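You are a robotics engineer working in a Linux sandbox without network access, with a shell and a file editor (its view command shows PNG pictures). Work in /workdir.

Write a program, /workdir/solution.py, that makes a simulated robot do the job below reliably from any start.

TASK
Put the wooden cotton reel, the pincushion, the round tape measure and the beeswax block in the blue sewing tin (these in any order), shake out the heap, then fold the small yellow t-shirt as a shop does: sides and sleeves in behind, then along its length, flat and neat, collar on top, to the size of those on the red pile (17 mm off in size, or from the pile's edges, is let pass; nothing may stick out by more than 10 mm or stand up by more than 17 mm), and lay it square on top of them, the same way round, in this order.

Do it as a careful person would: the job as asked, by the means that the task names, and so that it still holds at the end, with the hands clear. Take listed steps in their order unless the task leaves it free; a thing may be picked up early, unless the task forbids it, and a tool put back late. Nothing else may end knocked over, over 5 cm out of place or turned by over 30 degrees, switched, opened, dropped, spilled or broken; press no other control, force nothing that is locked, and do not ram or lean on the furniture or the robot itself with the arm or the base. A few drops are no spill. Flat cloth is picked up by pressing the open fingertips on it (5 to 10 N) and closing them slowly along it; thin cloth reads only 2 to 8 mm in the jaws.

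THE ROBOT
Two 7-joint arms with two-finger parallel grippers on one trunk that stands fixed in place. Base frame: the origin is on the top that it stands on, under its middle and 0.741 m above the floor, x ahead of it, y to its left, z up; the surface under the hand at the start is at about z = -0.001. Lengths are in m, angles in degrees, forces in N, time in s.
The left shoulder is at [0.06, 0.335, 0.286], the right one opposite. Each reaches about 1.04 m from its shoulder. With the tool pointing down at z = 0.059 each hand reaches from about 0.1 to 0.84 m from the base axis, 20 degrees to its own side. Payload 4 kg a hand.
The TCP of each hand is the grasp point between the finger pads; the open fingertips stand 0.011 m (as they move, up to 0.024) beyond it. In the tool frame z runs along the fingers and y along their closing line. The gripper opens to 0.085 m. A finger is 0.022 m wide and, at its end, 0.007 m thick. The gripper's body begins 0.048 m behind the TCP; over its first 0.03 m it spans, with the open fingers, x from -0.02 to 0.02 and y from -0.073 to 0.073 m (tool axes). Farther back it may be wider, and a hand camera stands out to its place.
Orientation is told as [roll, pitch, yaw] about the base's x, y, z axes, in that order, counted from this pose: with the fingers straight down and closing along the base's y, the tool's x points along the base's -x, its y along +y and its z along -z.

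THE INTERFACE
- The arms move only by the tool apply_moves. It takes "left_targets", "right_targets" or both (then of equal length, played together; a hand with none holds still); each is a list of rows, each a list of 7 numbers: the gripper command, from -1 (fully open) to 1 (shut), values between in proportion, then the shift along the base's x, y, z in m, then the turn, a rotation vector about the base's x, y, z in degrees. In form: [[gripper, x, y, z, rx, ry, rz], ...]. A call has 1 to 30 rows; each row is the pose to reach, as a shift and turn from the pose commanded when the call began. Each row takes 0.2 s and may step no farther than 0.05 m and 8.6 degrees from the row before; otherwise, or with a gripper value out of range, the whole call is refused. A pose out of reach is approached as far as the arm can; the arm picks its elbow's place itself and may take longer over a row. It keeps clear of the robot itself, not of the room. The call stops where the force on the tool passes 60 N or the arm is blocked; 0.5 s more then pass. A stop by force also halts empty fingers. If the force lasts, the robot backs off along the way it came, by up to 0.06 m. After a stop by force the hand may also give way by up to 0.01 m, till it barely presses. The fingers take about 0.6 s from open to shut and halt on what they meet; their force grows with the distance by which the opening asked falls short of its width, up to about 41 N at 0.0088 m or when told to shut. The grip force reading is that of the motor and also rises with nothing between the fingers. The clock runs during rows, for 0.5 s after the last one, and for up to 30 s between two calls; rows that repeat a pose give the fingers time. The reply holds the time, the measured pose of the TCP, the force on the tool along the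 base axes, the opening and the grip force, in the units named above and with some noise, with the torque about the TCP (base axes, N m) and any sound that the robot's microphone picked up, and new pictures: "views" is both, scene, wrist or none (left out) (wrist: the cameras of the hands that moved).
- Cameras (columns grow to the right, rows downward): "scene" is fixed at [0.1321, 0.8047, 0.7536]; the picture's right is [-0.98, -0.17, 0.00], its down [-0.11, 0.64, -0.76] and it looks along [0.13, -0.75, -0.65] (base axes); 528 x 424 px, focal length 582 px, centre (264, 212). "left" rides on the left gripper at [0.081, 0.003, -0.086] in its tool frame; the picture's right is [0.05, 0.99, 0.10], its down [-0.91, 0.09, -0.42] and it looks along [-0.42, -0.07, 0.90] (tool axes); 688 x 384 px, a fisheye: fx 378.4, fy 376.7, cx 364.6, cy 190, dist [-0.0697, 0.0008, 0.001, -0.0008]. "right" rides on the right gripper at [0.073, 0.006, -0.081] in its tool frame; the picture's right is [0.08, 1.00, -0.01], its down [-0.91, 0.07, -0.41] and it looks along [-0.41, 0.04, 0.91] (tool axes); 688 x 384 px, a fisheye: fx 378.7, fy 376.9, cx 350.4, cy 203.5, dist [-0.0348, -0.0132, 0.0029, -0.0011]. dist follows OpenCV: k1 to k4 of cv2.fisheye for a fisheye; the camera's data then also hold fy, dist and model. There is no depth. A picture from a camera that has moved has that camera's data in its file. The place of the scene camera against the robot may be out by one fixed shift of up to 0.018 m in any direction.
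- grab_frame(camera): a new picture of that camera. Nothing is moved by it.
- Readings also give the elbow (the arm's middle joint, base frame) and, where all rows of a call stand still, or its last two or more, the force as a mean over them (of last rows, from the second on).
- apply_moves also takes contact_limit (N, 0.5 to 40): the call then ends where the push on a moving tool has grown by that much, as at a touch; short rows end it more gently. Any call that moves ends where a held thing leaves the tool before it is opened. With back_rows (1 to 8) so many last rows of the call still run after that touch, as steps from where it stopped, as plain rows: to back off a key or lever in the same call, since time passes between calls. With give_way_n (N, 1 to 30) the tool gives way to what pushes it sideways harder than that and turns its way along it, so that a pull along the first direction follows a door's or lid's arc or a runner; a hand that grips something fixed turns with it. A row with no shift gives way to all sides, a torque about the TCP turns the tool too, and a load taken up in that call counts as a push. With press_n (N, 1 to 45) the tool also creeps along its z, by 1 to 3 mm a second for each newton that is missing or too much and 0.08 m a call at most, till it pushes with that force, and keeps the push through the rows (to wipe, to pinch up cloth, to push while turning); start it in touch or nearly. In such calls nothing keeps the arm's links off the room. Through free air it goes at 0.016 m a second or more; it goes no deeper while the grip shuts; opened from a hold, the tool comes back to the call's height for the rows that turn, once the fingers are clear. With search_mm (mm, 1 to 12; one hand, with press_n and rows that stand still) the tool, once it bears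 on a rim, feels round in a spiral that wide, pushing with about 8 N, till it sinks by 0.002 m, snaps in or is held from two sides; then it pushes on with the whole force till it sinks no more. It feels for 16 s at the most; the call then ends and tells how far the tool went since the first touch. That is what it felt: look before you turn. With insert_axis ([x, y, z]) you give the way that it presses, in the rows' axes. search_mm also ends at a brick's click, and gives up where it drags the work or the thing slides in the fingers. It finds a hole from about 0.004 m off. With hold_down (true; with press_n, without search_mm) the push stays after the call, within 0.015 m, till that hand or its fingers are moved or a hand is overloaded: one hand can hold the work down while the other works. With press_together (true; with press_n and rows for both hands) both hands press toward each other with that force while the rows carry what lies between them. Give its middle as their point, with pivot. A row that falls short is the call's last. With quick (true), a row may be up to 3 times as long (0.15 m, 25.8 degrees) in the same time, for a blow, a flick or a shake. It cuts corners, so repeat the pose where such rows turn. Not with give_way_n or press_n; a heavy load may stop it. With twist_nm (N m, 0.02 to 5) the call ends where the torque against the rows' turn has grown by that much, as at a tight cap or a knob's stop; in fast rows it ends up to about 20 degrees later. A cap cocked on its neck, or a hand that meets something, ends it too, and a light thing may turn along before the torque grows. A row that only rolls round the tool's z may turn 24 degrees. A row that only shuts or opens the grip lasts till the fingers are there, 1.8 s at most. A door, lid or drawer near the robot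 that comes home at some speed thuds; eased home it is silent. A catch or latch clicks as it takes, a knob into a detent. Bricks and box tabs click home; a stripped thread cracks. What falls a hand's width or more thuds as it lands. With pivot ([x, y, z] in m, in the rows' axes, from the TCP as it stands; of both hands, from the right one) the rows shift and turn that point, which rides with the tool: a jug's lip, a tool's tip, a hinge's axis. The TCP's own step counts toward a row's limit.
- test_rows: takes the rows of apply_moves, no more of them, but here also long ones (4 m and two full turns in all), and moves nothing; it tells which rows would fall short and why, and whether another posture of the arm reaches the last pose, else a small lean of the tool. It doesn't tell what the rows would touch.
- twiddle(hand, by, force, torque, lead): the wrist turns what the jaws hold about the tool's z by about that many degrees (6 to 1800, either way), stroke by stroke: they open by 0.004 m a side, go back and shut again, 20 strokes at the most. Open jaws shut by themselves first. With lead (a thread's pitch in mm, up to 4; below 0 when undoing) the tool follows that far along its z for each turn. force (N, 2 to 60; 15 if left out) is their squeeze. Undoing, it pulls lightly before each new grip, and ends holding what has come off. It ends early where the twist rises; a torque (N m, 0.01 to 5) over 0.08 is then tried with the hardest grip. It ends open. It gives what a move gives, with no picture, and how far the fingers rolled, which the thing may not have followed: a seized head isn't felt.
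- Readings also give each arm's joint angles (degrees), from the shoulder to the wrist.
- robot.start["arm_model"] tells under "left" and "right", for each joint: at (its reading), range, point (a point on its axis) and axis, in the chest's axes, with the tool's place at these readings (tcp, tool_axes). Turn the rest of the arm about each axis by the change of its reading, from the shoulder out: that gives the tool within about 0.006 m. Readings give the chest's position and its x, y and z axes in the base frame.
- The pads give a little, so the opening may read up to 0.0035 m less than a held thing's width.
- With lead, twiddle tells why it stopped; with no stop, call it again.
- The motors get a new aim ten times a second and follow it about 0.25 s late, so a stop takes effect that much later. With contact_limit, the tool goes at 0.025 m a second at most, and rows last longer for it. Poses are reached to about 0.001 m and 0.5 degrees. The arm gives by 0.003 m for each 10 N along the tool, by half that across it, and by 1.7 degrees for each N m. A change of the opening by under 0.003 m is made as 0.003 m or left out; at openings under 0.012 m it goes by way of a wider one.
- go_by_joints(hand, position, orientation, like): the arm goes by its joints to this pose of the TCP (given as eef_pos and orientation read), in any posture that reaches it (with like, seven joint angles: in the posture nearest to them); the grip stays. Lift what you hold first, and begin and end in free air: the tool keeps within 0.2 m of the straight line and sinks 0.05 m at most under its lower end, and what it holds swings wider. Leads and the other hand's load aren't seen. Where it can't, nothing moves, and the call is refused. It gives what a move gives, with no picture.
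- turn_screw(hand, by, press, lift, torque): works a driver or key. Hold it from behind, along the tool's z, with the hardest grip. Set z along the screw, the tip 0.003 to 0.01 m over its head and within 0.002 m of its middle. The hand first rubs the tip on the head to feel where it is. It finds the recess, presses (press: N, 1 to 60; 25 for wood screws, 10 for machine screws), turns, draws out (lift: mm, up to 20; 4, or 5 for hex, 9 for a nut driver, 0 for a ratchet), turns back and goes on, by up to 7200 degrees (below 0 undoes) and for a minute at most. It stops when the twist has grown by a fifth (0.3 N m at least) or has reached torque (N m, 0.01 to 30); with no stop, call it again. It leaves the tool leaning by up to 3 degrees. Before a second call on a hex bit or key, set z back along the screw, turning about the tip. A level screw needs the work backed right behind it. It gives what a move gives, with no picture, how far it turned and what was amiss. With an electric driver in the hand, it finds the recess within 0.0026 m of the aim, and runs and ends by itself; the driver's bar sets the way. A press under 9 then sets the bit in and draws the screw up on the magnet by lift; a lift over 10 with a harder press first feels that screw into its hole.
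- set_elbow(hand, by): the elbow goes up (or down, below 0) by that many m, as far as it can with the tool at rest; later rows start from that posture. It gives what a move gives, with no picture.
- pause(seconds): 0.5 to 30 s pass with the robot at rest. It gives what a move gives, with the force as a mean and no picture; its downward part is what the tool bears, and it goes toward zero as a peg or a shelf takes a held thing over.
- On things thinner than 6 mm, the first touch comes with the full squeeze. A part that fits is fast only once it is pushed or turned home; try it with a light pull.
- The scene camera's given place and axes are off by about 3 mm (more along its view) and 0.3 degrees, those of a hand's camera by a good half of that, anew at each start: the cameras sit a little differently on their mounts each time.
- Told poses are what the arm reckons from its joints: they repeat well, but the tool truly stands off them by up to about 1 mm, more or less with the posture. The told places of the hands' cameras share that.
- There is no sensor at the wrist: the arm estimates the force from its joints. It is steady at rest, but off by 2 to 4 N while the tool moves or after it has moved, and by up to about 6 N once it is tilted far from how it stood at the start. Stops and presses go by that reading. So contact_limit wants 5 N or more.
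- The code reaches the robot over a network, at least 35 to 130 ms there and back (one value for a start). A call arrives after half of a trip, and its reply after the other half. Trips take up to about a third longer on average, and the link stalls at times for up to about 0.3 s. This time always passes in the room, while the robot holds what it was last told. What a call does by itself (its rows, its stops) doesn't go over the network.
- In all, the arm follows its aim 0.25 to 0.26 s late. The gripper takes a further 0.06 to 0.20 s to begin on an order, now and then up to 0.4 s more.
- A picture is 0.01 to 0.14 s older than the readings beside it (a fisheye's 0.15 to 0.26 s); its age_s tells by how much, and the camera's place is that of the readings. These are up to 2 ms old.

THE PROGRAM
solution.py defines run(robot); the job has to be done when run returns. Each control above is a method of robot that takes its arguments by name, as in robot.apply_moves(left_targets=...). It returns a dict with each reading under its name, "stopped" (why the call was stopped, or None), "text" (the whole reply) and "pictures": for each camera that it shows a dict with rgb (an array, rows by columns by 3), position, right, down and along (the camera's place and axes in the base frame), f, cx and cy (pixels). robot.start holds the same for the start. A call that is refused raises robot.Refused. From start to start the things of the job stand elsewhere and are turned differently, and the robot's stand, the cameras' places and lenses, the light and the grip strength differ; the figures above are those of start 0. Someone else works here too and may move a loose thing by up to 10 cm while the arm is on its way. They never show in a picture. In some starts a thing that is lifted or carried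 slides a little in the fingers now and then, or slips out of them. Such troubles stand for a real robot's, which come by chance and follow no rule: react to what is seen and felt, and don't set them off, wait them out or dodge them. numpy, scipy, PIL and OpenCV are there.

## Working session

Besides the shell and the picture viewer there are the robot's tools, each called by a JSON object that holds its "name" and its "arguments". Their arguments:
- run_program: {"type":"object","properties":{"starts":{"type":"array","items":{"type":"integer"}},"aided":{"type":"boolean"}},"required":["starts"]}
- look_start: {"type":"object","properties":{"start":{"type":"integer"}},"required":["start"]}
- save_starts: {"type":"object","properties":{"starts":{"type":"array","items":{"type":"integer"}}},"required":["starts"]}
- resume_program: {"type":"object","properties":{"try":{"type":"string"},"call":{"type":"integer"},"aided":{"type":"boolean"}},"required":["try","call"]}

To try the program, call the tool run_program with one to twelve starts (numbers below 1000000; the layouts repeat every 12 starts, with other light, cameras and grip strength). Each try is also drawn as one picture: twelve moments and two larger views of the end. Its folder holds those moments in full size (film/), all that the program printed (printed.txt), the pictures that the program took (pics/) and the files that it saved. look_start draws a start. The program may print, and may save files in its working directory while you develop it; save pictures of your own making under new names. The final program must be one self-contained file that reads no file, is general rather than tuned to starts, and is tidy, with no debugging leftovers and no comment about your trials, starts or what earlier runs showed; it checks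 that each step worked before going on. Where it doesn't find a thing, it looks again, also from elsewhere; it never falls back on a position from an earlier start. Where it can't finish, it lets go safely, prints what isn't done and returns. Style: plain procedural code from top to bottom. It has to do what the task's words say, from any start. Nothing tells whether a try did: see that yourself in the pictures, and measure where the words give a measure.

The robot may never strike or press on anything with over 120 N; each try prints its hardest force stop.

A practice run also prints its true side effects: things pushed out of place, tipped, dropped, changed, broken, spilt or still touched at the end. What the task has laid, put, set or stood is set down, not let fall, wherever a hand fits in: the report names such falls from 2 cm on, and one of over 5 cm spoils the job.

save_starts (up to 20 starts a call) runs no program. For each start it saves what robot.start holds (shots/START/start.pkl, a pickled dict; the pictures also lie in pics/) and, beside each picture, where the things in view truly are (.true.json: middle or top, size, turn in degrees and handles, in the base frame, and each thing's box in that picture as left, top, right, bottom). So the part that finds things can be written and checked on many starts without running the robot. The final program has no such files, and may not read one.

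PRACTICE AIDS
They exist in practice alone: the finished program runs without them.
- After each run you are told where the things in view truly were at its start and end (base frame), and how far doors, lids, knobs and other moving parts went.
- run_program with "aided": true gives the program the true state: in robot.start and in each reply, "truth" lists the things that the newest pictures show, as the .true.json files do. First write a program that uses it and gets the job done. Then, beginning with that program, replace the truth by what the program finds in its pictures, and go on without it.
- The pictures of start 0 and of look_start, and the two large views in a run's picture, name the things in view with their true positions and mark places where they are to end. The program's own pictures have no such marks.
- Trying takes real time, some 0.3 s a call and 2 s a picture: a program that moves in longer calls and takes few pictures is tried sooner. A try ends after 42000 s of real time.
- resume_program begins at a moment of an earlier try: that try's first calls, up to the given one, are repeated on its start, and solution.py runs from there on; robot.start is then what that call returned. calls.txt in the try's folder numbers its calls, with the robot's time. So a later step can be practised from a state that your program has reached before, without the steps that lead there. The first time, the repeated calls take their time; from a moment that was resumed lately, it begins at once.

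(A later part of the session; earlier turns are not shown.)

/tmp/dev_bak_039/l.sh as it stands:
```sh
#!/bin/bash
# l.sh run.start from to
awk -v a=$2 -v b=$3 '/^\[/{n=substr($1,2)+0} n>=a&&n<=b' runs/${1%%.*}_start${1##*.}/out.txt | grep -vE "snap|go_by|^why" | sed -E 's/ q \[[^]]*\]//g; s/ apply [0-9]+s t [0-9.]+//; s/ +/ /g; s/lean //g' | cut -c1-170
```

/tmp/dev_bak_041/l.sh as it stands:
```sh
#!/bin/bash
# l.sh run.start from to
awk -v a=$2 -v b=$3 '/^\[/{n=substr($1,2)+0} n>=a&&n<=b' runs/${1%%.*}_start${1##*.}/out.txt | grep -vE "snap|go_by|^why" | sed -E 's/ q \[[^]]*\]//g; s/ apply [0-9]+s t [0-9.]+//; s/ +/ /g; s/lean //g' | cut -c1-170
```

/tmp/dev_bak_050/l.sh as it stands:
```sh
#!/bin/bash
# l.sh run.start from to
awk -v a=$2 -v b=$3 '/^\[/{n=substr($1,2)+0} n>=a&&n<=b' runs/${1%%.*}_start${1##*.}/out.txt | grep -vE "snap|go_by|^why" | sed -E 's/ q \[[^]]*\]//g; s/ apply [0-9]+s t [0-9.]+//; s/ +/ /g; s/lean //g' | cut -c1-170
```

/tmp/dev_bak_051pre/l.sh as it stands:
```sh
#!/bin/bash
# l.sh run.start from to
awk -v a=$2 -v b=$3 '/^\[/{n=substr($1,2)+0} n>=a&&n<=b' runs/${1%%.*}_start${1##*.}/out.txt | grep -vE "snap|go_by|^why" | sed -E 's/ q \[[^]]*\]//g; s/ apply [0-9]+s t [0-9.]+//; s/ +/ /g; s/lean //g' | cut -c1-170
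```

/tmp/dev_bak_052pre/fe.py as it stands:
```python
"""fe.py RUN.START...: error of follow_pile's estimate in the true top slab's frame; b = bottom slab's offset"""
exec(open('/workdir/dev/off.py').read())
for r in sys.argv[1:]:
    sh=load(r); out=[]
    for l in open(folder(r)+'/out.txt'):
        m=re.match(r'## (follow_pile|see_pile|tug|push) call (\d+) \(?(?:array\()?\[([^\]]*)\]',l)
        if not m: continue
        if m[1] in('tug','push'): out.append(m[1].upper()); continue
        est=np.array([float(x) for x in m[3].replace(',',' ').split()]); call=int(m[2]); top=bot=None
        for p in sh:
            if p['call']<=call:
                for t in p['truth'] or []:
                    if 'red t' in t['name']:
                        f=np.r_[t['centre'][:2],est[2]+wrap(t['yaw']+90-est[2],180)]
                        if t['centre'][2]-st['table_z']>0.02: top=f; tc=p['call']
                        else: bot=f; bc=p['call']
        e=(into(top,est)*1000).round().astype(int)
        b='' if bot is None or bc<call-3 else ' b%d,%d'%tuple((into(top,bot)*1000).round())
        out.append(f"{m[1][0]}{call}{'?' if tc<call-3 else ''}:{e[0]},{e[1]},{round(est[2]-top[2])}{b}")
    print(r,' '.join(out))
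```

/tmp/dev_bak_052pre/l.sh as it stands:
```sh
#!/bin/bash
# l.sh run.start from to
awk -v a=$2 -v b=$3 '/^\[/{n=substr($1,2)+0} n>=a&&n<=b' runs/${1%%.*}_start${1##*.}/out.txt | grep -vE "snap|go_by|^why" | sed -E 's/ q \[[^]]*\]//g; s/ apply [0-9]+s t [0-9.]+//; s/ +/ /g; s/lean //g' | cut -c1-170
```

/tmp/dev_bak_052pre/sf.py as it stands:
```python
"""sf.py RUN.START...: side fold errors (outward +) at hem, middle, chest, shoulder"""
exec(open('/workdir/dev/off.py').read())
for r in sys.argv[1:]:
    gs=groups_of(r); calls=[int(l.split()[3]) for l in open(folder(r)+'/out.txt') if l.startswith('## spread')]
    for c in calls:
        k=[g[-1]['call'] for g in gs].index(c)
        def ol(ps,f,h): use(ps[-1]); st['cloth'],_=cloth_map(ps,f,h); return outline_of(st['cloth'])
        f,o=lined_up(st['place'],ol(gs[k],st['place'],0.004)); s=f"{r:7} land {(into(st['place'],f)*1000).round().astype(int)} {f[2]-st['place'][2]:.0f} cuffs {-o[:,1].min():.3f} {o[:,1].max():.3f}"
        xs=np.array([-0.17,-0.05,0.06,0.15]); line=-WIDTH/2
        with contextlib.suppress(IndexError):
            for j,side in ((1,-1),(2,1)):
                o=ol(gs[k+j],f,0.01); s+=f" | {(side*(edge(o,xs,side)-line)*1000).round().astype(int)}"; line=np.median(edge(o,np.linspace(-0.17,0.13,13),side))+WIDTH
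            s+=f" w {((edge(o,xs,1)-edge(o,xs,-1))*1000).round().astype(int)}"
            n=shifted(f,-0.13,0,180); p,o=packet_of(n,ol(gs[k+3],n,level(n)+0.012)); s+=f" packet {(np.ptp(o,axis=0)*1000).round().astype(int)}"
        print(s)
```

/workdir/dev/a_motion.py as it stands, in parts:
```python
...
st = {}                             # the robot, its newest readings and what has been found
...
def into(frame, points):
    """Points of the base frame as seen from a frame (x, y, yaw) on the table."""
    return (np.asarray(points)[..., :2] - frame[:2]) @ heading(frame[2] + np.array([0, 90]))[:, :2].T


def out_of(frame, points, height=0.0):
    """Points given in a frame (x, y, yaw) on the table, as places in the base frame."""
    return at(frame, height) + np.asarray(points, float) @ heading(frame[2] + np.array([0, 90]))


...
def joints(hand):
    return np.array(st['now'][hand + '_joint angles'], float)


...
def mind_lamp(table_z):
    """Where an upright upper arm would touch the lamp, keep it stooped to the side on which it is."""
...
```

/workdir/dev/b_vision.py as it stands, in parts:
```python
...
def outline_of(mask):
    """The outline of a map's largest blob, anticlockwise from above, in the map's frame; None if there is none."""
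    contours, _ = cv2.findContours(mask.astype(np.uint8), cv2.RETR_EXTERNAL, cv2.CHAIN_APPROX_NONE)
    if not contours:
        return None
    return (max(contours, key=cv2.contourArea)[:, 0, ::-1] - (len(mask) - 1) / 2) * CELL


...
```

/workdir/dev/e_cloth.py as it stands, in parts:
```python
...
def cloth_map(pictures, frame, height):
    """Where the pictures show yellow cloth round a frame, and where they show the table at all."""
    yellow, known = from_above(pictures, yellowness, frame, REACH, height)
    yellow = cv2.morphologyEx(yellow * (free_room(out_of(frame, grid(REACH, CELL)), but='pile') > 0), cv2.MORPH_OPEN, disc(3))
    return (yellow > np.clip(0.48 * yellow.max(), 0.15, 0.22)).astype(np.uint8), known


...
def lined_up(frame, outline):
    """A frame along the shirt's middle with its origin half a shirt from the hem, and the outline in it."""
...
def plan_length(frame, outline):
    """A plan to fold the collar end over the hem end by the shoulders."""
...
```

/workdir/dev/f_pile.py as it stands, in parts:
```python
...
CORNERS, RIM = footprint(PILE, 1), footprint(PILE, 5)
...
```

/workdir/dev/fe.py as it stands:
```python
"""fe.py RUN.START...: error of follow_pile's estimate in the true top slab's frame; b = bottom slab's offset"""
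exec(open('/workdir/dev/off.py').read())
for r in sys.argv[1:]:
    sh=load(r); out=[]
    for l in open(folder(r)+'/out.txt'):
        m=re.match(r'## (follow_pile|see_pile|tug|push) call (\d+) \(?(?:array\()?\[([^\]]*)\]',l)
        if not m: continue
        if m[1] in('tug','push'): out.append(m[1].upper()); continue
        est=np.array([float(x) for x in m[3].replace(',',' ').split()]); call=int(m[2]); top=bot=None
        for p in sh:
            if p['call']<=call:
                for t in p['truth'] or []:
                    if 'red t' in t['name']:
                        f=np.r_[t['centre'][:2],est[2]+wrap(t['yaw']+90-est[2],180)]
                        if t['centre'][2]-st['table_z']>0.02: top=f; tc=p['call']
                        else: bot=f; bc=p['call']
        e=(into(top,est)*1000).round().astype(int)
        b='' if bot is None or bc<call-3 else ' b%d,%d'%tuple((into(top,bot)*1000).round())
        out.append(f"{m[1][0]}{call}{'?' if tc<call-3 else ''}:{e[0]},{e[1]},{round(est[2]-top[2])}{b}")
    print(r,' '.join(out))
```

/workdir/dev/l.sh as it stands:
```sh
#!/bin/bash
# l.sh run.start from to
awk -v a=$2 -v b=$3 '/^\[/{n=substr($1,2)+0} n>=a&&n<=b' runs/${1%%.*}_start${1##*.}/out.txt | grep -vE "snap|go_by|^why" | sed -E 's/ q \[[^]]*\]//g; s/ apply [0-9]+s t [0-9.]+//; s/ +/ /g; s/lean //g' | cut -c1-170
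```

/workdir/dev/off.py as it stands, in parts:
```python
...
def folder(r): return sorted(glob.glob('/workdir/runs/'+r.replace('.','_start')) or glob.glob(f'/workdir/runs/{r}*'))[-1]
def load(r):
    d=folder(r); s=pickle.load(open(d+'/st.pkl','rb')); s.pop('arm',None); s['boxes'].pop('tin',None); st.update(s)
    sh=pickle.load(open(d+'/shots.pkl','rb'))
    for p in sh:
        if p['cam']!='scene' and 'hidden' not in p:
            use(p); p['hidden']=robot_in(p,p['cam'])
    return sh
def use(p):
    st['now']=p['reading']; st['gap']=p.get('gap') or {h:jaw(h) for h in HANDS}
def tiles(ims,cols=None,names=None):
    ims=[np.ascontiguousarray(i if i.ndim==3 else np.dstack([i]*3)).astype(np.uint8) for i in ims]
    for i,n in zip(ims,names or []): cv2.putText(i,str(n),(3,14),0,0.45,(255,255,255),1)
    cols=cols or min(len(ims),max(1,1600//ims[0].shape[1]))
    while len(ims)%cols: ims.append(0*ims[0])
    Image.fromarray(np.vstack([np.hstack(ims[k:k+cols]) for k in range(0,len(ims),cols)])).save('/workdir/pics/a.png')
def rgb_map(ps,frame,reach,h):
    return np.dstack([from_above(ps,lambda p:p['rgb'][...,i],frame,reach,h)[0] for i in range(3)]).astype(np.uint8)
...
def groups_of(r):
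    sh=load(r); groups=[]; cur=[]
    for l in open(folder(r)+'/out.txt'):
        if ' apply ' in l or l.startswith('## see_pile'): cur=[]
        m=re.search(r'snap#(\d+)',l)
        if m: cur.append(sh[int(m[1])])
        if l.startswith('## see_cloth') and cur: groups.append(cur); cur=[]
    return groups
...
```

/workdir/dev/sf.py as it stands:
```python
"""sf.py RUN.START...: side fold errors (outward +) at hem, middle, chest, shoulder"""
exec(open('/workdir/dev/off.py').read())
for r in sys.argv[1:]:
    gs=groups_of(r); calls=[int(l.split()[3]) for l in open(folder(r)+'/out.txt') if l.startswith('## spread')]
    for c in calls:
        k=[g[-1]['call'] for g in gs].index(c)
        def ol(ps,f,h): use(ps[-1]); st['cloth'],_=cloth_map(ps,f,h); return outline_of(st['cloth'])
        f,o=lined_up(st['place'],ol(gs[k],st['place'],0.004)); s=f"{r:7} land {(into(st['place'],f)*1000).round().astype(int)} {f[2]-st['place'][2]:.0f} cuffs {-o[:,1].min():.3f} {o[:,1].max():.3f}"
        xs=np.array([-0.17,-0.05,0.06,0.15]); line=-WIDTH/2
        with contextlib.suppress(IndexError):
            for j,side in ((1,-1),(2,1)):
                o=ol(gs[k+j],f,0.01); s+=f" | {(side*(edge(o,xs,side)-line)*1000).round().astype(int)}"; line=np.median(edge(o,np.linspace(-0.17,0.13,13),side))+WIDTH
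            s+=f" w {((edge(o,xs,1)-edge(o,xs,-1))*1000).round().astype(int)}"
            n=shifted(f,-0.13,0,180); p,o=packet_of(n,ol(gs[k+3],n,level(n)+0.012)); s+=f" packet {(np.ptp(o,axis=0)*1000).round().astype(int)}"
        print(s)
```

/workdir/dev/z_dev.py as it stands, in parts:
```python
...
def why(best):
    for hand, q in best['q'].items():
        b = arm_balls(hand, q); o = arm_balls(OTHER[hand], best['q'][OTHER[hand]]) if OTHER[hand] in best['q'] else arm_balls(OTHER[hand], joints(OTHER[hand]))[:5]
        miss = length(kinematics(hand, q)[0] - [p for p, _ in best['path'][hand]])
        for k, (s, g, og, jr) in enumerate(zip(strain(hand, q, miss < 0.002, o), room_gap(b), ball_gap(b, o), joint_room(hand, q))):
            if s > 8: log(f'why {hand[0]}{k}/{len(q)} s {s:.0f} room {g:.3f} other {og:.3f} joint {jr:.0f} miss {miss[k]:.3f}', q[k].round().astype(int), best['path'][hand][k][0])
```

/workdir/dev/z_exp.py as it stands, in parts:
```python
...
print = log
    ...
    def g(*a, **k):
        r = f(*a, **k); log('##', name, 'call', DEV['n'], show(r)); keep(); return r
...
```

View /workdir/pics/a.png

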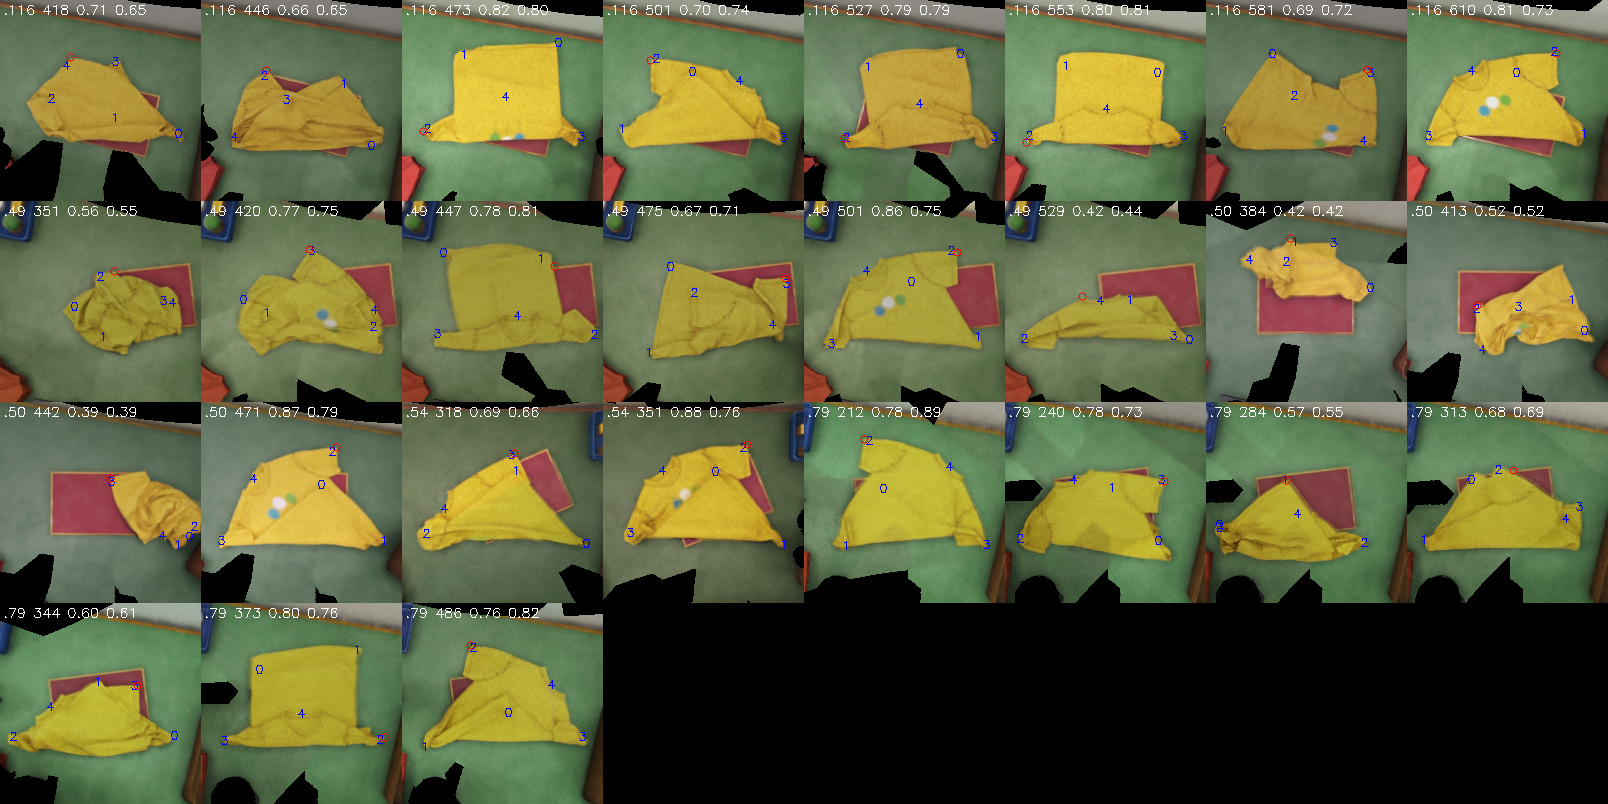

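```bash
cd /workdir && grep -n -B6 "find no way" runs/052_start54/out.txt | cut -c1-420; echo; grep -n -B12 "find no way" runs/052_start79/out.txt | cut -c1-520; echo; grep -E "^## (move_tin|see_things)|Trouble" runs/052_start64/out.txt | cut -c1-150 | tail -8; dev/l.sh 052.64 243 275
```

```text
309-[248] go_by 2s t 672.0 +3.5 cpu 2.6 | l [-0.077  0.216  0.287] lean 0 gap 0.0253 F [0.0, 0.2, -0.6] q [134, -18, -4, 120, -1, 78, -54]
310-[249] go_by 1s t 673.4 +1.4 | l [-0.113  0.173  0.251] lean 0 gap 0.0253 F [0.9, 0.0, 0.7] q [133, -8, -4, 120, -1, 68, -52]
311-[250] go_by 2s t 676.7 +3.3 cpu 2.5 | l [-0.111  0.172  0.251] lean 0 gap 0.0253 F [0.8, -0.7, -1.5] q [132, -8, -4, 120, 0, 68, -52]
312-[251] go_by 1s t 677.6 +0.9 | l [-0.109  0.169  0.251] lean 0 gap 0.0253 F [-0.3, 0.0, 1.6] q [132, -8, -3, 120, 0, 68, -51]
313-[252] go_by 4s t 683.5 +5.9 cpu 5.1 | l [-0.107  0.168  0.251] lean 0 gap 0.0253 F [0.9, 1.3, -0.9] q [132, -8, -3, 120, 0, 68, -51]
314-goal {'left': (array([-62.144,   8.292,   0.   , 130.115,   4.996,  66.277,   7.861]), array([0.099, 0.458, 0.17 ]))} [array([131.9,  -7.9,  -3.1, 120. ,  -0.5,  67.9, -50.7]), array([87.7, 19.7, -3. , 79.7,  1. , 80.9, 47.4])]
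315:Trouble with folding the shirt onto the pile: the arms find no way

232-[171] go_by 6s t 481.1 +8.3 cpu 1.1 | l [0.236 0.306 0.287] lean 0 gap 0.0252 F [1.2, 0.5, 1.9] q [5, -18, -1, 120, 0, 78, -129]
233-[172] go_by 5s t 488.3 +7.2 | l [0.526 0.097 0.127] lean 8 gap 0.0252 F [0.1, 0.7, 2.0] q [-140, -37, -147, 90, -31, 58, -130]
234-[173] go_by 5s t 495.9 +7.6 | l [0.236 0.306 0.287] lean 0 gap 0.0252 F [1.0, 0.3, 0.5] q [5, -18, -1, 120, 0, 78, -130]
235-[174] go_by 1s t 496.8 +0.9 | l [0.237 0.309 0.287] lean 0 gap 0.0252 F [0.8, 0.5, 0.6] q [5, -18, -1, 120, 0, 78, -129]
236-[175] go_by 5s t 504.0 +7.2 | l [0.525 0.097 0.127] lean 8 gap 0.0252 F [0.3, 0.3, 3.2] q [-140, -37, -147, 90, -31, 58, -130]
237-[176] go_by 5s t 511.4 +7.4 | l [0.236 0.306 0.287] lean 0 gap 0.0252 F [0.9, -0.3, 1.7] q [5, -18, -2, 120, -1, 78, -129]
238-[177] go_by 5s t 518.6 +7.2 | l [0.526 0.097 0.127] lean 8 gap 0.0252 F [-0.7, 2.2, 0.4] q [-140, -37, -147, 90, -31, 58, -130]
239-[178] go_by 6s t 526.3 +7.7 cpu 0.5 | l [0.236 0.307 0.287] lean 0 gap 0.0252 F [-0.4, 0.1, 2.1] q [5, -18, -2, 120, -1, 78, -129]
240-[179] go_by 5s t 533.5 +7.2 | l [0.526 0.098 0.127] lean 8 gap 0.0252 F [0.4, 0.4, 1.0] q [-140, -37, -148, 90, -31, 57, -131]
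241-[180] go_by 6s t 541.5 +8.0 cpu 0.8 | l [0.236 0.306 0.287] lean 0 gap 0.0252 F [-0.4, 1.1, 1.6] q [4, -18, -2, 120, -1, 78, -130]
242-[181] go_by 1s t 542.4 +0.9 | l [0.237 0.309 0.287] lean 0 gap 0.0252 F [-0.3, 0.9, 1.3] q [4, -18, -1, 120, 0, 78, -129]
243-goal {'left': (array([-144.669,  -35.583, -155.   ,   90.458,  -26.088,   55.386, -134.557]), array([0.539, 0.116, 0.128])), 'right': (array([65.709, 56.525,  0.   , 49.863, 26.136, 71.576, 60.625]), array([0.463, 0.227, 0.131]))} [array([   4.3,  -18.2,   -1.1,  120.1,   -0.5,   77.8, -128.7]), array([  8.5, -17.9,   0.5, 120. ,   0. ,  78. , 122.7])]
244:Trouble with folding the shirt onto the pile: the arms find no way

## see_things call 32 [ 0.395 -0.366 96.959  0.479 -0.37   0.     0.423 -0.294  0.     0.421 -0.439  0.   ]
## see_things call 45 [ 0.396 -0.368 96.959  0.481 -0.372  0.     0.42  -0.502  0.     0.42  -0.442  0.   ]
## see_things call 58 [ 0.396 -0.367 96.959  0.488 -0.445  0.     0.42  -0.501  0.     0.422 -0.442  0.   ]
## see_things call 70 [ 0.486 -0.505 86.959  0.488 -0.444  0.     0.42  -0.501  0.     0.421 -0.441  0.   ]
## move_tin call 88 [  0.584  -0.801 -91.413]
Trouble with putting the tin back: the tin does not get to its place
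Trouble with putting the tin back: the tin does not get to its place
Trouble with putting the tin back: the tin does not get to its place
## see_cloth call 243 
## overlap 0.91
## see_packet call 243 (array([ 0.005, -0. ]), 1, array([0.231, 0.192]))
## bulge call 243 (array([0.112, 0.039]), array([-0.006, 0. ]))
## bulge call 243 (array([0.112, 0.039]), array([-0.006, 0. ]))
## bulge call 243 (array([0.112, 0.039]), array([-0.006, 0. ]))
## bulge call 243 (array([0.112, 0.039]), array([-0.006, 0. ]))
## smooth_out call 243 
## lay_on_pile call 243 
[247] +1.0 | r [ 0.591 -0.716 0.064] 0 gap 0.0252 F [1.1, -2.0, 1.7]
[248] +3.0 | r [ 0.59 -0.716 0.003] 0 gap 0.0252 F [0.5, 1.6, 4.4]
[249] +1.2 | r [ 0.59 -0.716 0.003] 0 gap 0.0028 F [-1.6, 1.9, 4.3]
[250] +5.1 | r [ 0.362 -0.477 0.033] 0 gap 0.0028 F [0.3, -0.4, 0.2]
[251] +1.3 | r [ 0.362 -0.476 0.014] 0 gap 0.0028 F [0.8, -0.2, 0.8]
[252] +1.0 | r [ 0.363 -0.476 0.015] 0 gap 0.024 F [0.1, 0.2, 3.0]
[253] +1.6 | r [ 0.362 -0.476 0.155] 0 gap 0.024 F [-1.2, -0.2, 1.6]
[261] +1.1 | r [ 0.531 -0.483 0.075] 0 gap 0.024 F [-0.3, 0.1, 2.8]
[262] +3.0 | r [ 0.53 -0.482 0.014] 0 gap 0.024 F [2.8, -0.4, 3.8]
[263] +1.2 | r [ 0.53 -0.482 0.014] 0 gap 0.0028 F [2.2, 0.1, 3.4]
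[264] +5.6 | r [ 0.362 -0.477 0.033] 0 gap 0.0028 F [0.7, 0.9, -1.7]
[265] +1.4 | r [ 0.363 -0.477 0.015] 0 gap 0.0028 F [-0.3, -0.3, 0.8]
[266] +1.2 | r [ 0.362 -0.477 0.015] 0 gap 0.024 F [0.4, 1.0, 3.5]
[267] +1.4 | r [ 0.363 -0.477 0.155] 0 gap 0.024 F [1.1, -0.8, 0.3]
[275] +1.0 | r [ 0.533 -0.48 0.074] 0 gap 0.024 F [0.5, 0.3, 2.3]
```

```bash
cd /workdir && python3 dev/fe.py 052.49 052.54 052.58 052.64 052.116 052.57 052.53; python3 dev/sf.py 052.48 052.49 052.50 052.51 052.64 052.53 052.54 052.116 052.57 052.58 052.59 052.79; cat dev/at.py
```

```text
052.49 s72:-2,2,1 b3,-11 s171:-6,3,0 b3,-11 PUSH s180:-2,3,1 b2,-8 PUSH s186:2,-6,1 b-2,-1 PUSH s196:-2,2,1 b-3,-1 f206:1,2,0 b28,-2 f208:3,3,-2 b30,-1 f210:3,4,-5 b31,-3 f212:-5,6,-5 b31,-3 f218:-58,-31,-16 b31,-3 PUSH f229:-84,-92,-40 b6,-8 PUSH f239:-73,-119,-38 b6,-8 PUSH f249:-39,-151,-7 b6,-8 PUSH f259:-7,-32,-7 b6,-8 PUSH f265:-3,-7,-2 b4,-5 PUSH f271:0,3,-1 b3,-1 PUSH f277:-1,4,-1 b2,1 f278:-1,4,-1 b2,1 PUSH s538:-2,3,1 b5,-2 PUSH s546:-1,3,1 b6,-4
052.54 s69:-6,2,0 b5,1 s170:-5,2,0 b5,1 PUSH s179:-6,0,0 b4,1 PUSH s187:-6,-1,1 b-2,-6 PUSH s195:-6,-1,1 b-2,-10 f204:-4,-1,1 b-2,-10 f211:-6,-1,1 b-2,-10 PUSH s440:-7,2,0 b-1,3 PUSH s447:-7,0,1 b0,-1 PUSH s455:-6,0,0 b-3,-4 f472:-1,-1,0 b33,-6 f474:-1,1,-2 b34,-8 f476:-2,3,-5 b35,-9 f478:-3,3,-6 b35,-10 f486:-38,-1,0 b35,-11 PUSH f495:-5,-3,-1 b6,-13 PUSH f503:-9,-3,-1 b0,-10 f507:-9,-3,-1 b0,-10 PUSH PUSH
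052.58 s83:-4,-2,1 b2,-8 s192:2,1,1 b2,-8 f204:-1,1,-1 b27,-8 f206:-3,1,-1 b27,-8 f213:-5,-2,-1 b27,-8 PUSH f223:-5,-1,-1 b6,-7 f227:-5,-1,-1 b6,-7
052.64 s74:1,1,1 b4,0 s171:3,1,1 b4,0 f181:4,1,0 b25,1 f183:2,2,0 b25,1 f190:0,3,0 b25,1 PUSH f198:1,3,1 b8,-1 f199:3,4,1 b8,-1
052.116 s70:-3,0,0 b2,-9 s169:-2,1,0 b2,-9 f178:-2,1,0 b2,-9 f183:0,3,0 b2,-9
052.57 s70:-5,1,1 b3,-4 s184:-4,-3,0 b3,-4 f194:-1,-4,0 b4,-4 f201:-3,-2,1 b4,-4
052.53 s74:-3,-2,0 b2,-8 s183:0,0,1 b2,-8 f194:0,0,1 b2,-8 f201:-4,2,1 b2,-8
052.48  land [16  0] -0 cuffs 0.244 0.236 | [ 3  3  5 -1] | [ -6  -4 -10 -10] w [164 168 168 162] packet [209 179]
052.49  land [ 20 -11] 1 cuffs 0.206 0.249 | [ 5 13  5  3] | [-4 -2  0  2] w [164 166 164 164] packet [213 174]
052.50  land [ 25 -11] 3 cuffs 0.192 0.232 | [-1 -7 -9 -9] | [ 2  4 -2  0] w [178 174 166 170] packet [210 222]
052.50  land [11 -2] 5 cuffs 0.235 0.231 | [ 5 -1 -9 -9] | [-4  6 -4 -4] w [176 180 166 168] packet [228 192]
052.51  land [ 18 -12] 0 cuffs 0.243 0.243 | [ 3  3 -1  1] | [ 4  0 -4 -4] w [166 166 164 170] packet [203 177]
052.64  land [15 -7] -2 cuffs 0.243 0.259 | [11  7  1 -1] | [-2 12  6  4] w [170 178 166 162] packet [193 201]
052.53  land [23 -9] -3 cuffs 0.239 0.239 | [3 7 3 3] | [ 10  -2 -10 -14] w [174 168 162 164] packet [213 184]
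052.54  land [10 -2] 1 cuffs 0.246 0.242 | [-1 -1 -3  5] | [-6  0  0 -2] w [166 174 172 174] packet [227 184]
052.54  land [ 12 -18] 1 cuffs 0.241 0.257 | [-7  1 -5  1] | [-16   4  -2  -8] w [152 180 174 170] packet [223 186]
052.116 land [5 6] -1 cuffs 0.238 0.243 | [-1  1 -3  1] | [6 4 4 4] w [174 176 174 172] packet [202 197]
052.57  land [23  8] 4 cuffs 0.262 0.223 | [ 1  1  1 -3] | [-2  2 -2 -4] w [168 168 166 164] packet [207 177]
052.58  land [20 -2] -1 cuffs 0.246 0.241 | [ 1  3  1 -1] | [ 2  2 -2 -8] w [168 174 174 174] packet [203 184]
052.59  land [14 -4] -1 cuffs 0.247 0.249 | [ 1 -3 -9 -3] | [8 2 0 2] w [180 180 176 182] packet [210 188]
052.79  land [ 31 -11] -4 cuffs 0.235 0.245 | [ 5  3 -3 -5] | [  2  -6 -12 -14] w [178 166 158 162] packet [426 192]
052.79  land [24  1] -3 cuffs 0.231 0.238 | [-5 -5 -9 -9] | [38 16  2 -8] w [214 190 176 172] packet [442 286]
"""at.py reach scale cols RUN.START:call,call ... : maps of the see_cloth groups that end at these calls"""
import sys,subprocess,re,glob
args=[]
for a in sys.argv[4:]:
    r,cs=a.split(':'); calls=[]; cur=None
    for l in open('/workdir/runs/'+r.replace('.','_start')+'/out.txt'):
        if ' apply ' in l or l.startswith('## see_pile'): cur=None
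        m=re.search(r'\[(\d+)\] snap#',l)
        if m: cur=int(m[1])
        if l.startswith('## see_cloth') and cur: calls.append(cur); cur=None
    args.append(r+':'+','.join(str(min(range(len(calls)),key=lambda i:abs(calls[i]-int(c)))) for c in cs.split(',')))
subprocess.run(['python3','/workdir/dev/sc.py',sys.argv[1],sys.argv[2],'c'+sys.argv[3],*args])
```

```bash
cd /workdir && dev/l.sh 052.49 203 218 | cut -c1-150; cat > /tmp/v1.py <<'EOF'
exec(open('/workdir/dev/off.py').read())
ims=[];names=[]
for r,calls in (('052.49',(206,208,210,212,218)),('052.54',(472,474,476,478,486))):
    sh=load(r); gs=groups_of(r)
    for c in calls:
        ps=[g for g in gs if g[-1]['call']==c]; ps=ps[0] if ps else [p for p in sh if p['call']==c]
        use(ps[-1]); top=None
        for p in sh:
            if p['call']<=c:
                for t in p['truth'] or []:
                    if 'red t' in t['name'] and t['centre'][2]-st['table_z']>0.02: top=np.r_[t['centre'][:2],t['yaw']+90]
        CELL=0.0013; im=np.ascontiguousarray(rgb_map(ps,top,0.2,0.036)[::-1,::-1])
        cv2.polylines(im,[((0.2-CORNERS[:,::-1])/CELL).astype(np.int32)],True,(0,0,255),1); CELL=0.002
        ims.append(im); names.append(f'{r} {c}')
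tiles(ims,5,names)
EOF
python3 /tmp/v1.py
```

```text
[203] +3.0 | l [0.358 0.202 0.012] 0 gap 0.0059 F [3.0, -1.0, 6.6]
[204] +6.6 | l [0.359 0.419 0.026] 0 gap 0.0033 F [-0.4, -0.2, 1.8]
[205] +4.2 | l [0.049 0.546 0.056] 16 gap 0.0033 F [0.2, -0.8, 2.1]
## follow_pile call 206 (array([ 0.063, 0.54 , 331.817]), array([-0.051, -0.002]), -21)
[207] +1.4 | l [0.011 0.569 0.058] 16 gap 0.0033 F [0.3, -1.1, 1.2]
## follow_pile call 208 (array([ 0.026, 0.559, 331.817]), array([-0.09 , 0.013]), -21)
[209] +1.5 | l [-0.027 0.587 0.059] 16 gap 0.0033 F [0.1, -1.0, 0.9]
## follow_pile call 210 (array([ -0.013, 0.58 , 331.817]), array([-0.131, 0.029]), -21)
[211] +1.4 | l [-0.066 0.609 0.057] 8 gap 0.0033 F [0.7, -1.8, 1.3]
## follow_pile call 212 (array([ -0.02 , 0.584, 331.817]), array([-0.139, 0.032]), -21)
[213] +0.9 | l [-0.072 0.612 0.057] 8 gap 0.0033 F [-0.9, -1.0, 0.7]
[214] +0.8 | l [-0.073 0.611 0.049] 8 gap 0.0033 F [1.3, -1.0, 1.6]
[215] +1.2 | l [-0.073 0.611 0.049] 8 gap 0.0249 F [0.7, -0.4, 0.5]
[216] +2.2 | l [-0.103 0.63 0.156] 0 gap 0.0253 F [0.3, -1.3, 0.9]
## see_cloth call 218 
## overlap 0.8
## see_packet call 218 (array([0.047, 0. ]), 5, array([0.218, 0.18 ]))
## follow_pile call 218 (array([ -0.084, 0.571, 320.817]), array([-0.201, 0.011]), -32)
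## see_stack call 218 (array([0.087, 0.06 ]), 16, array([0.218, 0.18 ]))
```

View /workdir/pics/a.png

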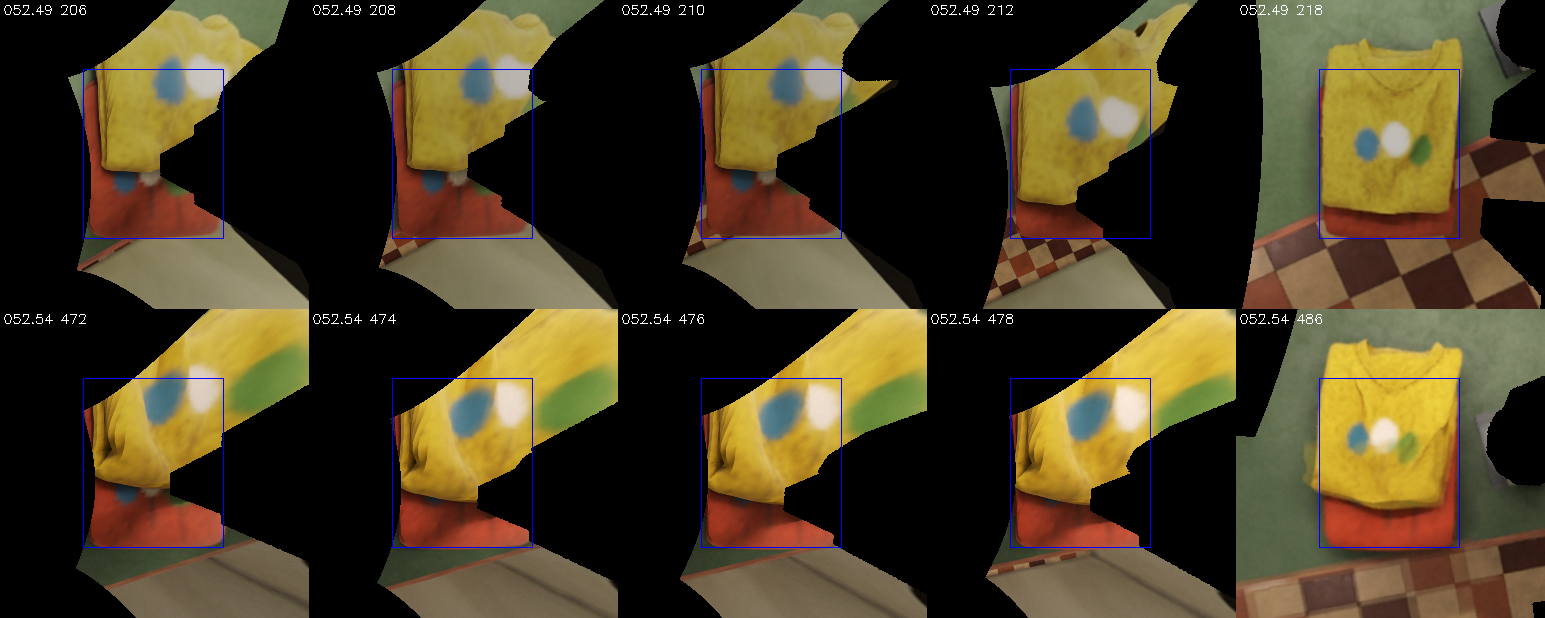

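```bash
cd /workdir && grep -E "^cost|^why" runs/052_start79/out.txt | head -12 | cut -c1-150; cat > /tmp/n79.py <<'EOF'
exec(open('/workdir/dev/off.py').read())
import time
r='052.79'; gs=groups_of(r); calls=[int(l.split()[3]) for l in open(folder(r)+'/out.txt') if l.startswith('## spread')]
k=[g[-1]['call'] for g in gs].index(calls[0]); mind_lamp(st['table_z'])
def ol(ps,f,h): use(ps[-1]); st['cloth'],_=cloth_map(ps,f,h); return outline_of(st['cloth'])
f,o=lined_up(st['place'],ol(gs[k],st['place'],0.004)); o=ol(gs[k+2],f,0.01); mind_lamp(st['table_z'])
print(st['arm']['left']['side'], st['arm']['left']['stoop'], st['place'], into(st['table'],out_of(f,(o[:,0].max(),0))), joints('left'), joints('right'))
_pp=plan_pinch
def plan_pinch(spots,*a,**k):
    b=_pp(spots,*a,**k); print({h:(s[0][:2],round(s[1])) for h,s in spots.items()}, round(b['cost'])); 
    if not globals().get('done'): globals()['done']=1; why(b)
    return b
b=plan_length(f,o)
EOF
python3 /tmp/n79.py | sed 's/array//g' | cut -c1-160
```

```text
cost 58 g
why l0/24 s 1000 room 0.064 other 0.110 joint 15 miss 0.024 [ -79  -19 -155  128   -4   60 -136] [0.098 0.164 0.128]
why l1/24 s 1001 room 0.022 other 0.166 joint 11 miss 0.005 [ -71  -32 -155  134    0   38 -148] [0.098 0.164 0.048]
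why l2/24 s 1004 room 0.014 other 0.176 joint 10 miss 0.005 [ -74  -41 -158  135   -4   28 -146] [ 0.098  0.164 -0.002]
why l3/24 s 1000 room 0.052 other 0.168 joint 11 miss 0.004 [ -85  -33 -164  134    8   35 -124] [0.129 0.164 0.035]
why l4/24 s 1002 room 0.057 other 0.161 joint 6 miss 0.004 [ -80  -24 -162  139   24   35 -116] [0.159 0.163 0.073]
why l5/24 s 1003 room 0.069 other 0.138 joint 5 miss 0.002 [ -93  -17 -170  135   26   44  -83] [0.189 0.163 0.109]
why l6/24 s 1003 room 0.054 other 0.177 joint 4 miss 0.003 [ -83  -12 -171  141   44   48  -83] [0.22  0.163 0.147]
why l8/24 s 1002 room 0.042 other 0.115 joint 6 miss 0.002 [ -99  -11 -169  102   11   90  -31] [0.178 0.114 0.281]
why l9/24 s 1002 room 0.045 other 0.092 joint 7 miss 0.004 [-105  -13 -168   86    1  106  -22] [0.157 0.089 0.35 ]
why l10/24 s 1003 room 0.036 other 0.106 joint 4 miss 0.003 [-102   -8 -169   77   -1  112  -27] [0.135 0.064 0.416]
why l11/24 s 1003 room 0.041 other 0.103 joint 5 miss 0.003 [-101  -11 -170   74  -10  109  -30] [0.093 0.015 0.412]Traceback (most recent call last):
  File "/tmp/n79.py", line 4, in <module>
    k=[g[-1]['call'] for g in gs].index(calls[0]); mind_lamp(st['table_z'])
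                                                   ~~~~~~~~~^^^^^^^^^^^^^^^
  File "/workdir/dev/a_motion.py", line 158, in mind_lamp
    arm.update(side=np.sign(joints(hand)[1]), stoop=np.degrees(np.arccos(headroom)))
                            ~~~~~~^^^^^^
  File "/workdir/dev/a_motion.py", line 133, in joints
    return np.array(st['now'][hand + '_joint angles'], float)
                    ~~^^^^^^^
KeyError: 'now'
```

```bash
cd /workdir && python3 dev/at.py 0.27 0.0018 5 052.50:136,149,162,177,192 052.50:573,589,601,613,633 052.64:124,150,162,173,243; grep -E "^\[(59[0-9]|600)\] apply" runs/052_start50/out.txt | cut -c1-110
```

```text
[591] apply 1s t 1510.7 +1.0 | l [0.057 0.544 0.09 ] lean 16 gap 0.04 F [0.0, -0.2, 1.3] q [-89, 20, 0, 129, 2
[592] apply 16s t 1512.9 +2.2 | l [0.057 0.543 0.049] lean 16 gap 0.04 F [-0.5, -0.4, 1.9] q [-89, 27, 1, 132,
[593] apply 59s t 1515.9 +3.0 | l [0.077 0.539 0.039] lean 16 gap 0.002 F [-2.9, -0.5, 4.9] q [-86, 28, 0, 133
[594] apply 19s t 1517.0 +1.1 | l [0.022 0.543 0.055] lean 16 gap 0.002 F [0.8, -2.3, 0.9] q [-94, 26, 2, 131,
[595] apply 11s t 1517.8 +0.8 | l [0.021 0.544 0.049] lean 16 gap 0.002 F [0.0, -2.2, -0.2] q [-93, 27, 3, 132
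[596] apply 16s t 1518.9 +1.1 | l [0.021 0.544 0.049] lean 16 gap 0.0249 F [-0.1, -2.0, 0.0] q [-93, 27, 3, 13
[597] apply 12s t 1521.1 +2.2 | l [-0.014  0.547  0.155] lean 8 gap 0.0249 F [1.1, 1.3, -1.3] q [-100, 6, 6, 1Traceback (most recent call last):
  File "/workdir/dev/sc.py", line 20, in <module>
    for k in np.arange(0,2*reach,0.05): cv2.line(im,(int(k/CELL),n-6),(int(k/CELL),n),(255,255,255),1)
                                        ~~~~~~~~^^^^^^^^^^^^^^^^^^^^^^^^^^^^^^^^^^^^^^^^^^^^^^^^^^^^^^
cv2.error: OpenCV(4.12.0) :-1: error: (-5:Bad argument) in function 'line'
> Overload resolution failed:
>  - Layout of the output array img is incompatible with cv::Mat
>  - Expected Ptr<cv::UMat> for argument 'img'
```

View /workdir/pics/a.png

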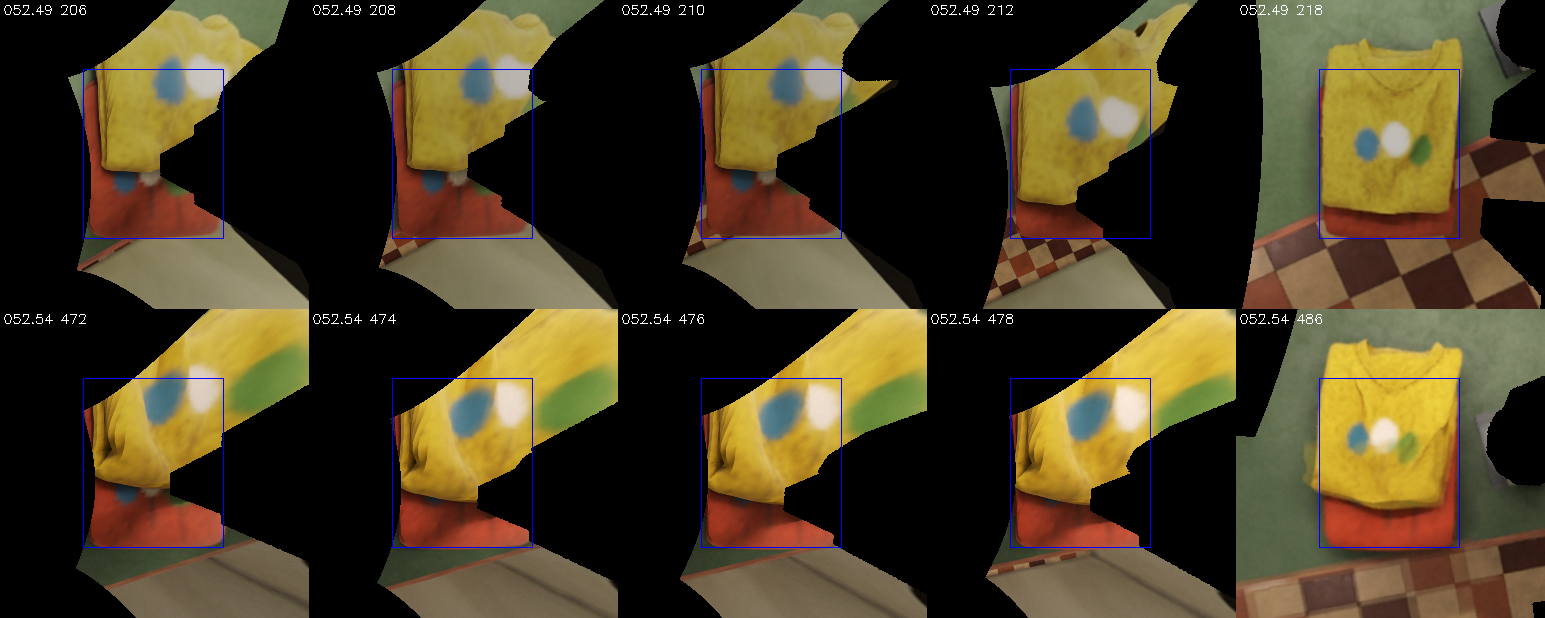

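```bash
cd /workdir && sed -i "s/.index(calls\[0\]); mind_lamp(st\['table_z'\])/.index(calls[0])/" /tmp/n79.py && python3 /tmp/n79.py | sed 's/array//g' | cut -c1-160; sed -n 10,27p dev/sc.py
```

```text
-1.0 3.7469473408639127 [ 0.331  0.028 49.5  ] [0.614 0.046] [-101.3  -50.5 -143.1   74.1  -24.6   88.1  -85.3] [  5.7  34.6  -2.3  68.6 -25.1  96.4 123.1]
{'right': (([0.522, 0.098]), 44), 'left': (([0.445, 0.21 ]), 44)} 64
why r2/13 s 1002 room 0.016 other 0.016 joint 41 miss 0.003 [ 33  66  -6  51 -11  66 104] [ 0.539  0.116 -0.   ]
why r5/13 s 1000 room 0.133 other 0.035 joint 58 miss 0.003 [ 28  38  -8  87 -13  50 108] [0.468 0.04  0.122]
why r6/13 s 1000 room 0.174 other 0.033 joint 49 miss 0.003 [ 25  32 -10  96 -14  46 111] [0.441 0.012 0.132]
why r7/13 s 1000 room 0.177 other 0.030 joint 41 miss 0.003 [ 22  27 -11 104 -16  43 114] [ 0.414 -0.016  0.143]
why r8/13 s 1000 room 0.160 other 0.030 joint 33 miss 0.003 [ 18  24 -12 112 -17  45 118] [ 0.359 -0.07   0.128]
why r9/13 s 1000 room 0.126 other 0.034 joint 18 miss 0.003 [ 11  25 -16 127 -23  29 130] [ 0.319 -0.109  0.082]
why r10/13 s 1000 room 0.051 other 0.026 joint 14 miss 0.005 [ -6  41 -26 131 -33  18 154] [ 0.305 -0.122  0.019]
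why r11/13 s 1001 room 0.063 other 0.026 joint 10 miss 0.005 [-11  36 -27 135 -33  20 156] [ 0.283 -0.143  0.039]
why r12/13 s 1000 room 0.132 other 0.026 joint 14 miss 0.005 [ -9  20 -23 131 -30  39 148] [ 0.283 -0.143  0.119]
why l0/13 s 1005 room 0.033 other 0.011 joint 8 miss 0.024 [-146  -26 -125  137   93  -51  -46] [0.463 0.227 0.133]
why l1/13 s 1006 room 0.011 other 0.024 joint 7 miss 0.006 [-157  -43 -132  138   78  -61  -26] [0.463 0.227 0.053]
why l2/13 s 1004 room 0.010 other 0.016 joint 12 miss 0.005 [-151  -48 -134  133   78  -51  -36] [0.463 0.227 0.001]
why l3/13 s 1004 room 0.035 other 0.027 joint 3 miss 0.006 [-156  -44 -133  142   73  -62  -22] [0.444 0.211 0.044]
why l4/13 s 1005 room 0.059 other 0.010 joint 9 miss 0.005 [-141  -29 -132  136   94  -39  -55] [0.426 0.195 0.083]
why l5/13 s 1000 room 0.056 other 0.035 joint 16 miss 0.004 [-137  -19 -132  129  123  -49  -88] [0.378 0.151 0.141]
why l6/13 s 1000 room 0.063 other 0.033 joint 18 miss 0.002 [-134  -22 -133  121  133  -60 -105] [0.345 0.121 0.15 ]
why l7/13 s 1000 room 0.050 other 0.030 joint 13 miss 0.002 [-124  -17 -133  124  135  -55 -114] [0.313 0.091 0.162]
why l8/13 s 1000 room 0.049 other 0.030 joint 11 miss 0.003 [-121  -17 -140  134  118  -48 -105] [0.25  0.029 0.145]
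{'left': (([0.522, 0.098]), 44), 'right': (([0.445, 0.21 ]), 44)} 45
        if ' apply ' in l or l.startswith('## see_pile'): cur=[]
        m=re.search(r'snap#(\d+)',l)
        if m: cur.append(sh[int(m[1])])
        if l.startswith('## see_cloth') and cur: groups.append(cur); cur=[]
    for i in ([int(x) for x in ix.split(',')] if ix else range(len(groups))):
        if i>=len(groups) or -i>len(groups): ims.append(None); names.append(''); continue
        ps=groups[i]; lv=ps[0].get('level',0.008); fr=st['pile'].copy() if lv>0.04 else st['place'].copy()
        o=outline_of(cv2.morphologyEx((from_above(ps,yellowness,fr,0.5,lv)[0]>0.25).astype(np.uint8),cv2.MORPH_OPEN,disc(5)))
        if o is not None and lv<0.04: fr[:2]=out_of(fr,(o.min(0)+o.max(0))/2)[:2]
        CELL=0.002/scale; im=np.ascontiguousarray(rgb_map(ps,fr,reach,lv)[::-1,::-1]); n=len(im); px=lambda p:((reach-into(fr,p)[:,::-1])/CELL).astype(np.int32)
        for k in np.arange(0,2*reach,0.05): cv2.line(im,(int(k/CELL),n-6),(int(k/CELL),n),(255,255,255),1)
        if lv>0.04: cv2.polylines(im,[px(out_of(fr,CORNERS))],1,(255,255,255))
        for t in [x for p in ps for x in p['truth'] or [] if 'yellow' in x['name']][:1]:
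            for c in px(t['own_corners']+[t['neck']]): cv2.circle(im,tuple(c.tolist()),2,(255,0,0),-1)
            cv2.putText(im,f"{t['top_z']-st['table_z']-0.042*(lv>0.04):.3f} {t['lies_open']}",(3,n-10),0,0.4,(255,255,255),1)
        CELL=0.002; ims.append(im); names.append(f'{r}:{i} c{ps[-1]["call"]}')
z=0*next(i for i in ims if i is not None)
tiles([z if i is None else i for i in ims],cols,names)
```

```bash
cd /workdir && python3 dev/at.py 0.27 1.15 5 052.50:136,149,162,177,192 052.50:573,589,601,613,633 052.64:124,150,162,173,243
```

```text
(no output)
```

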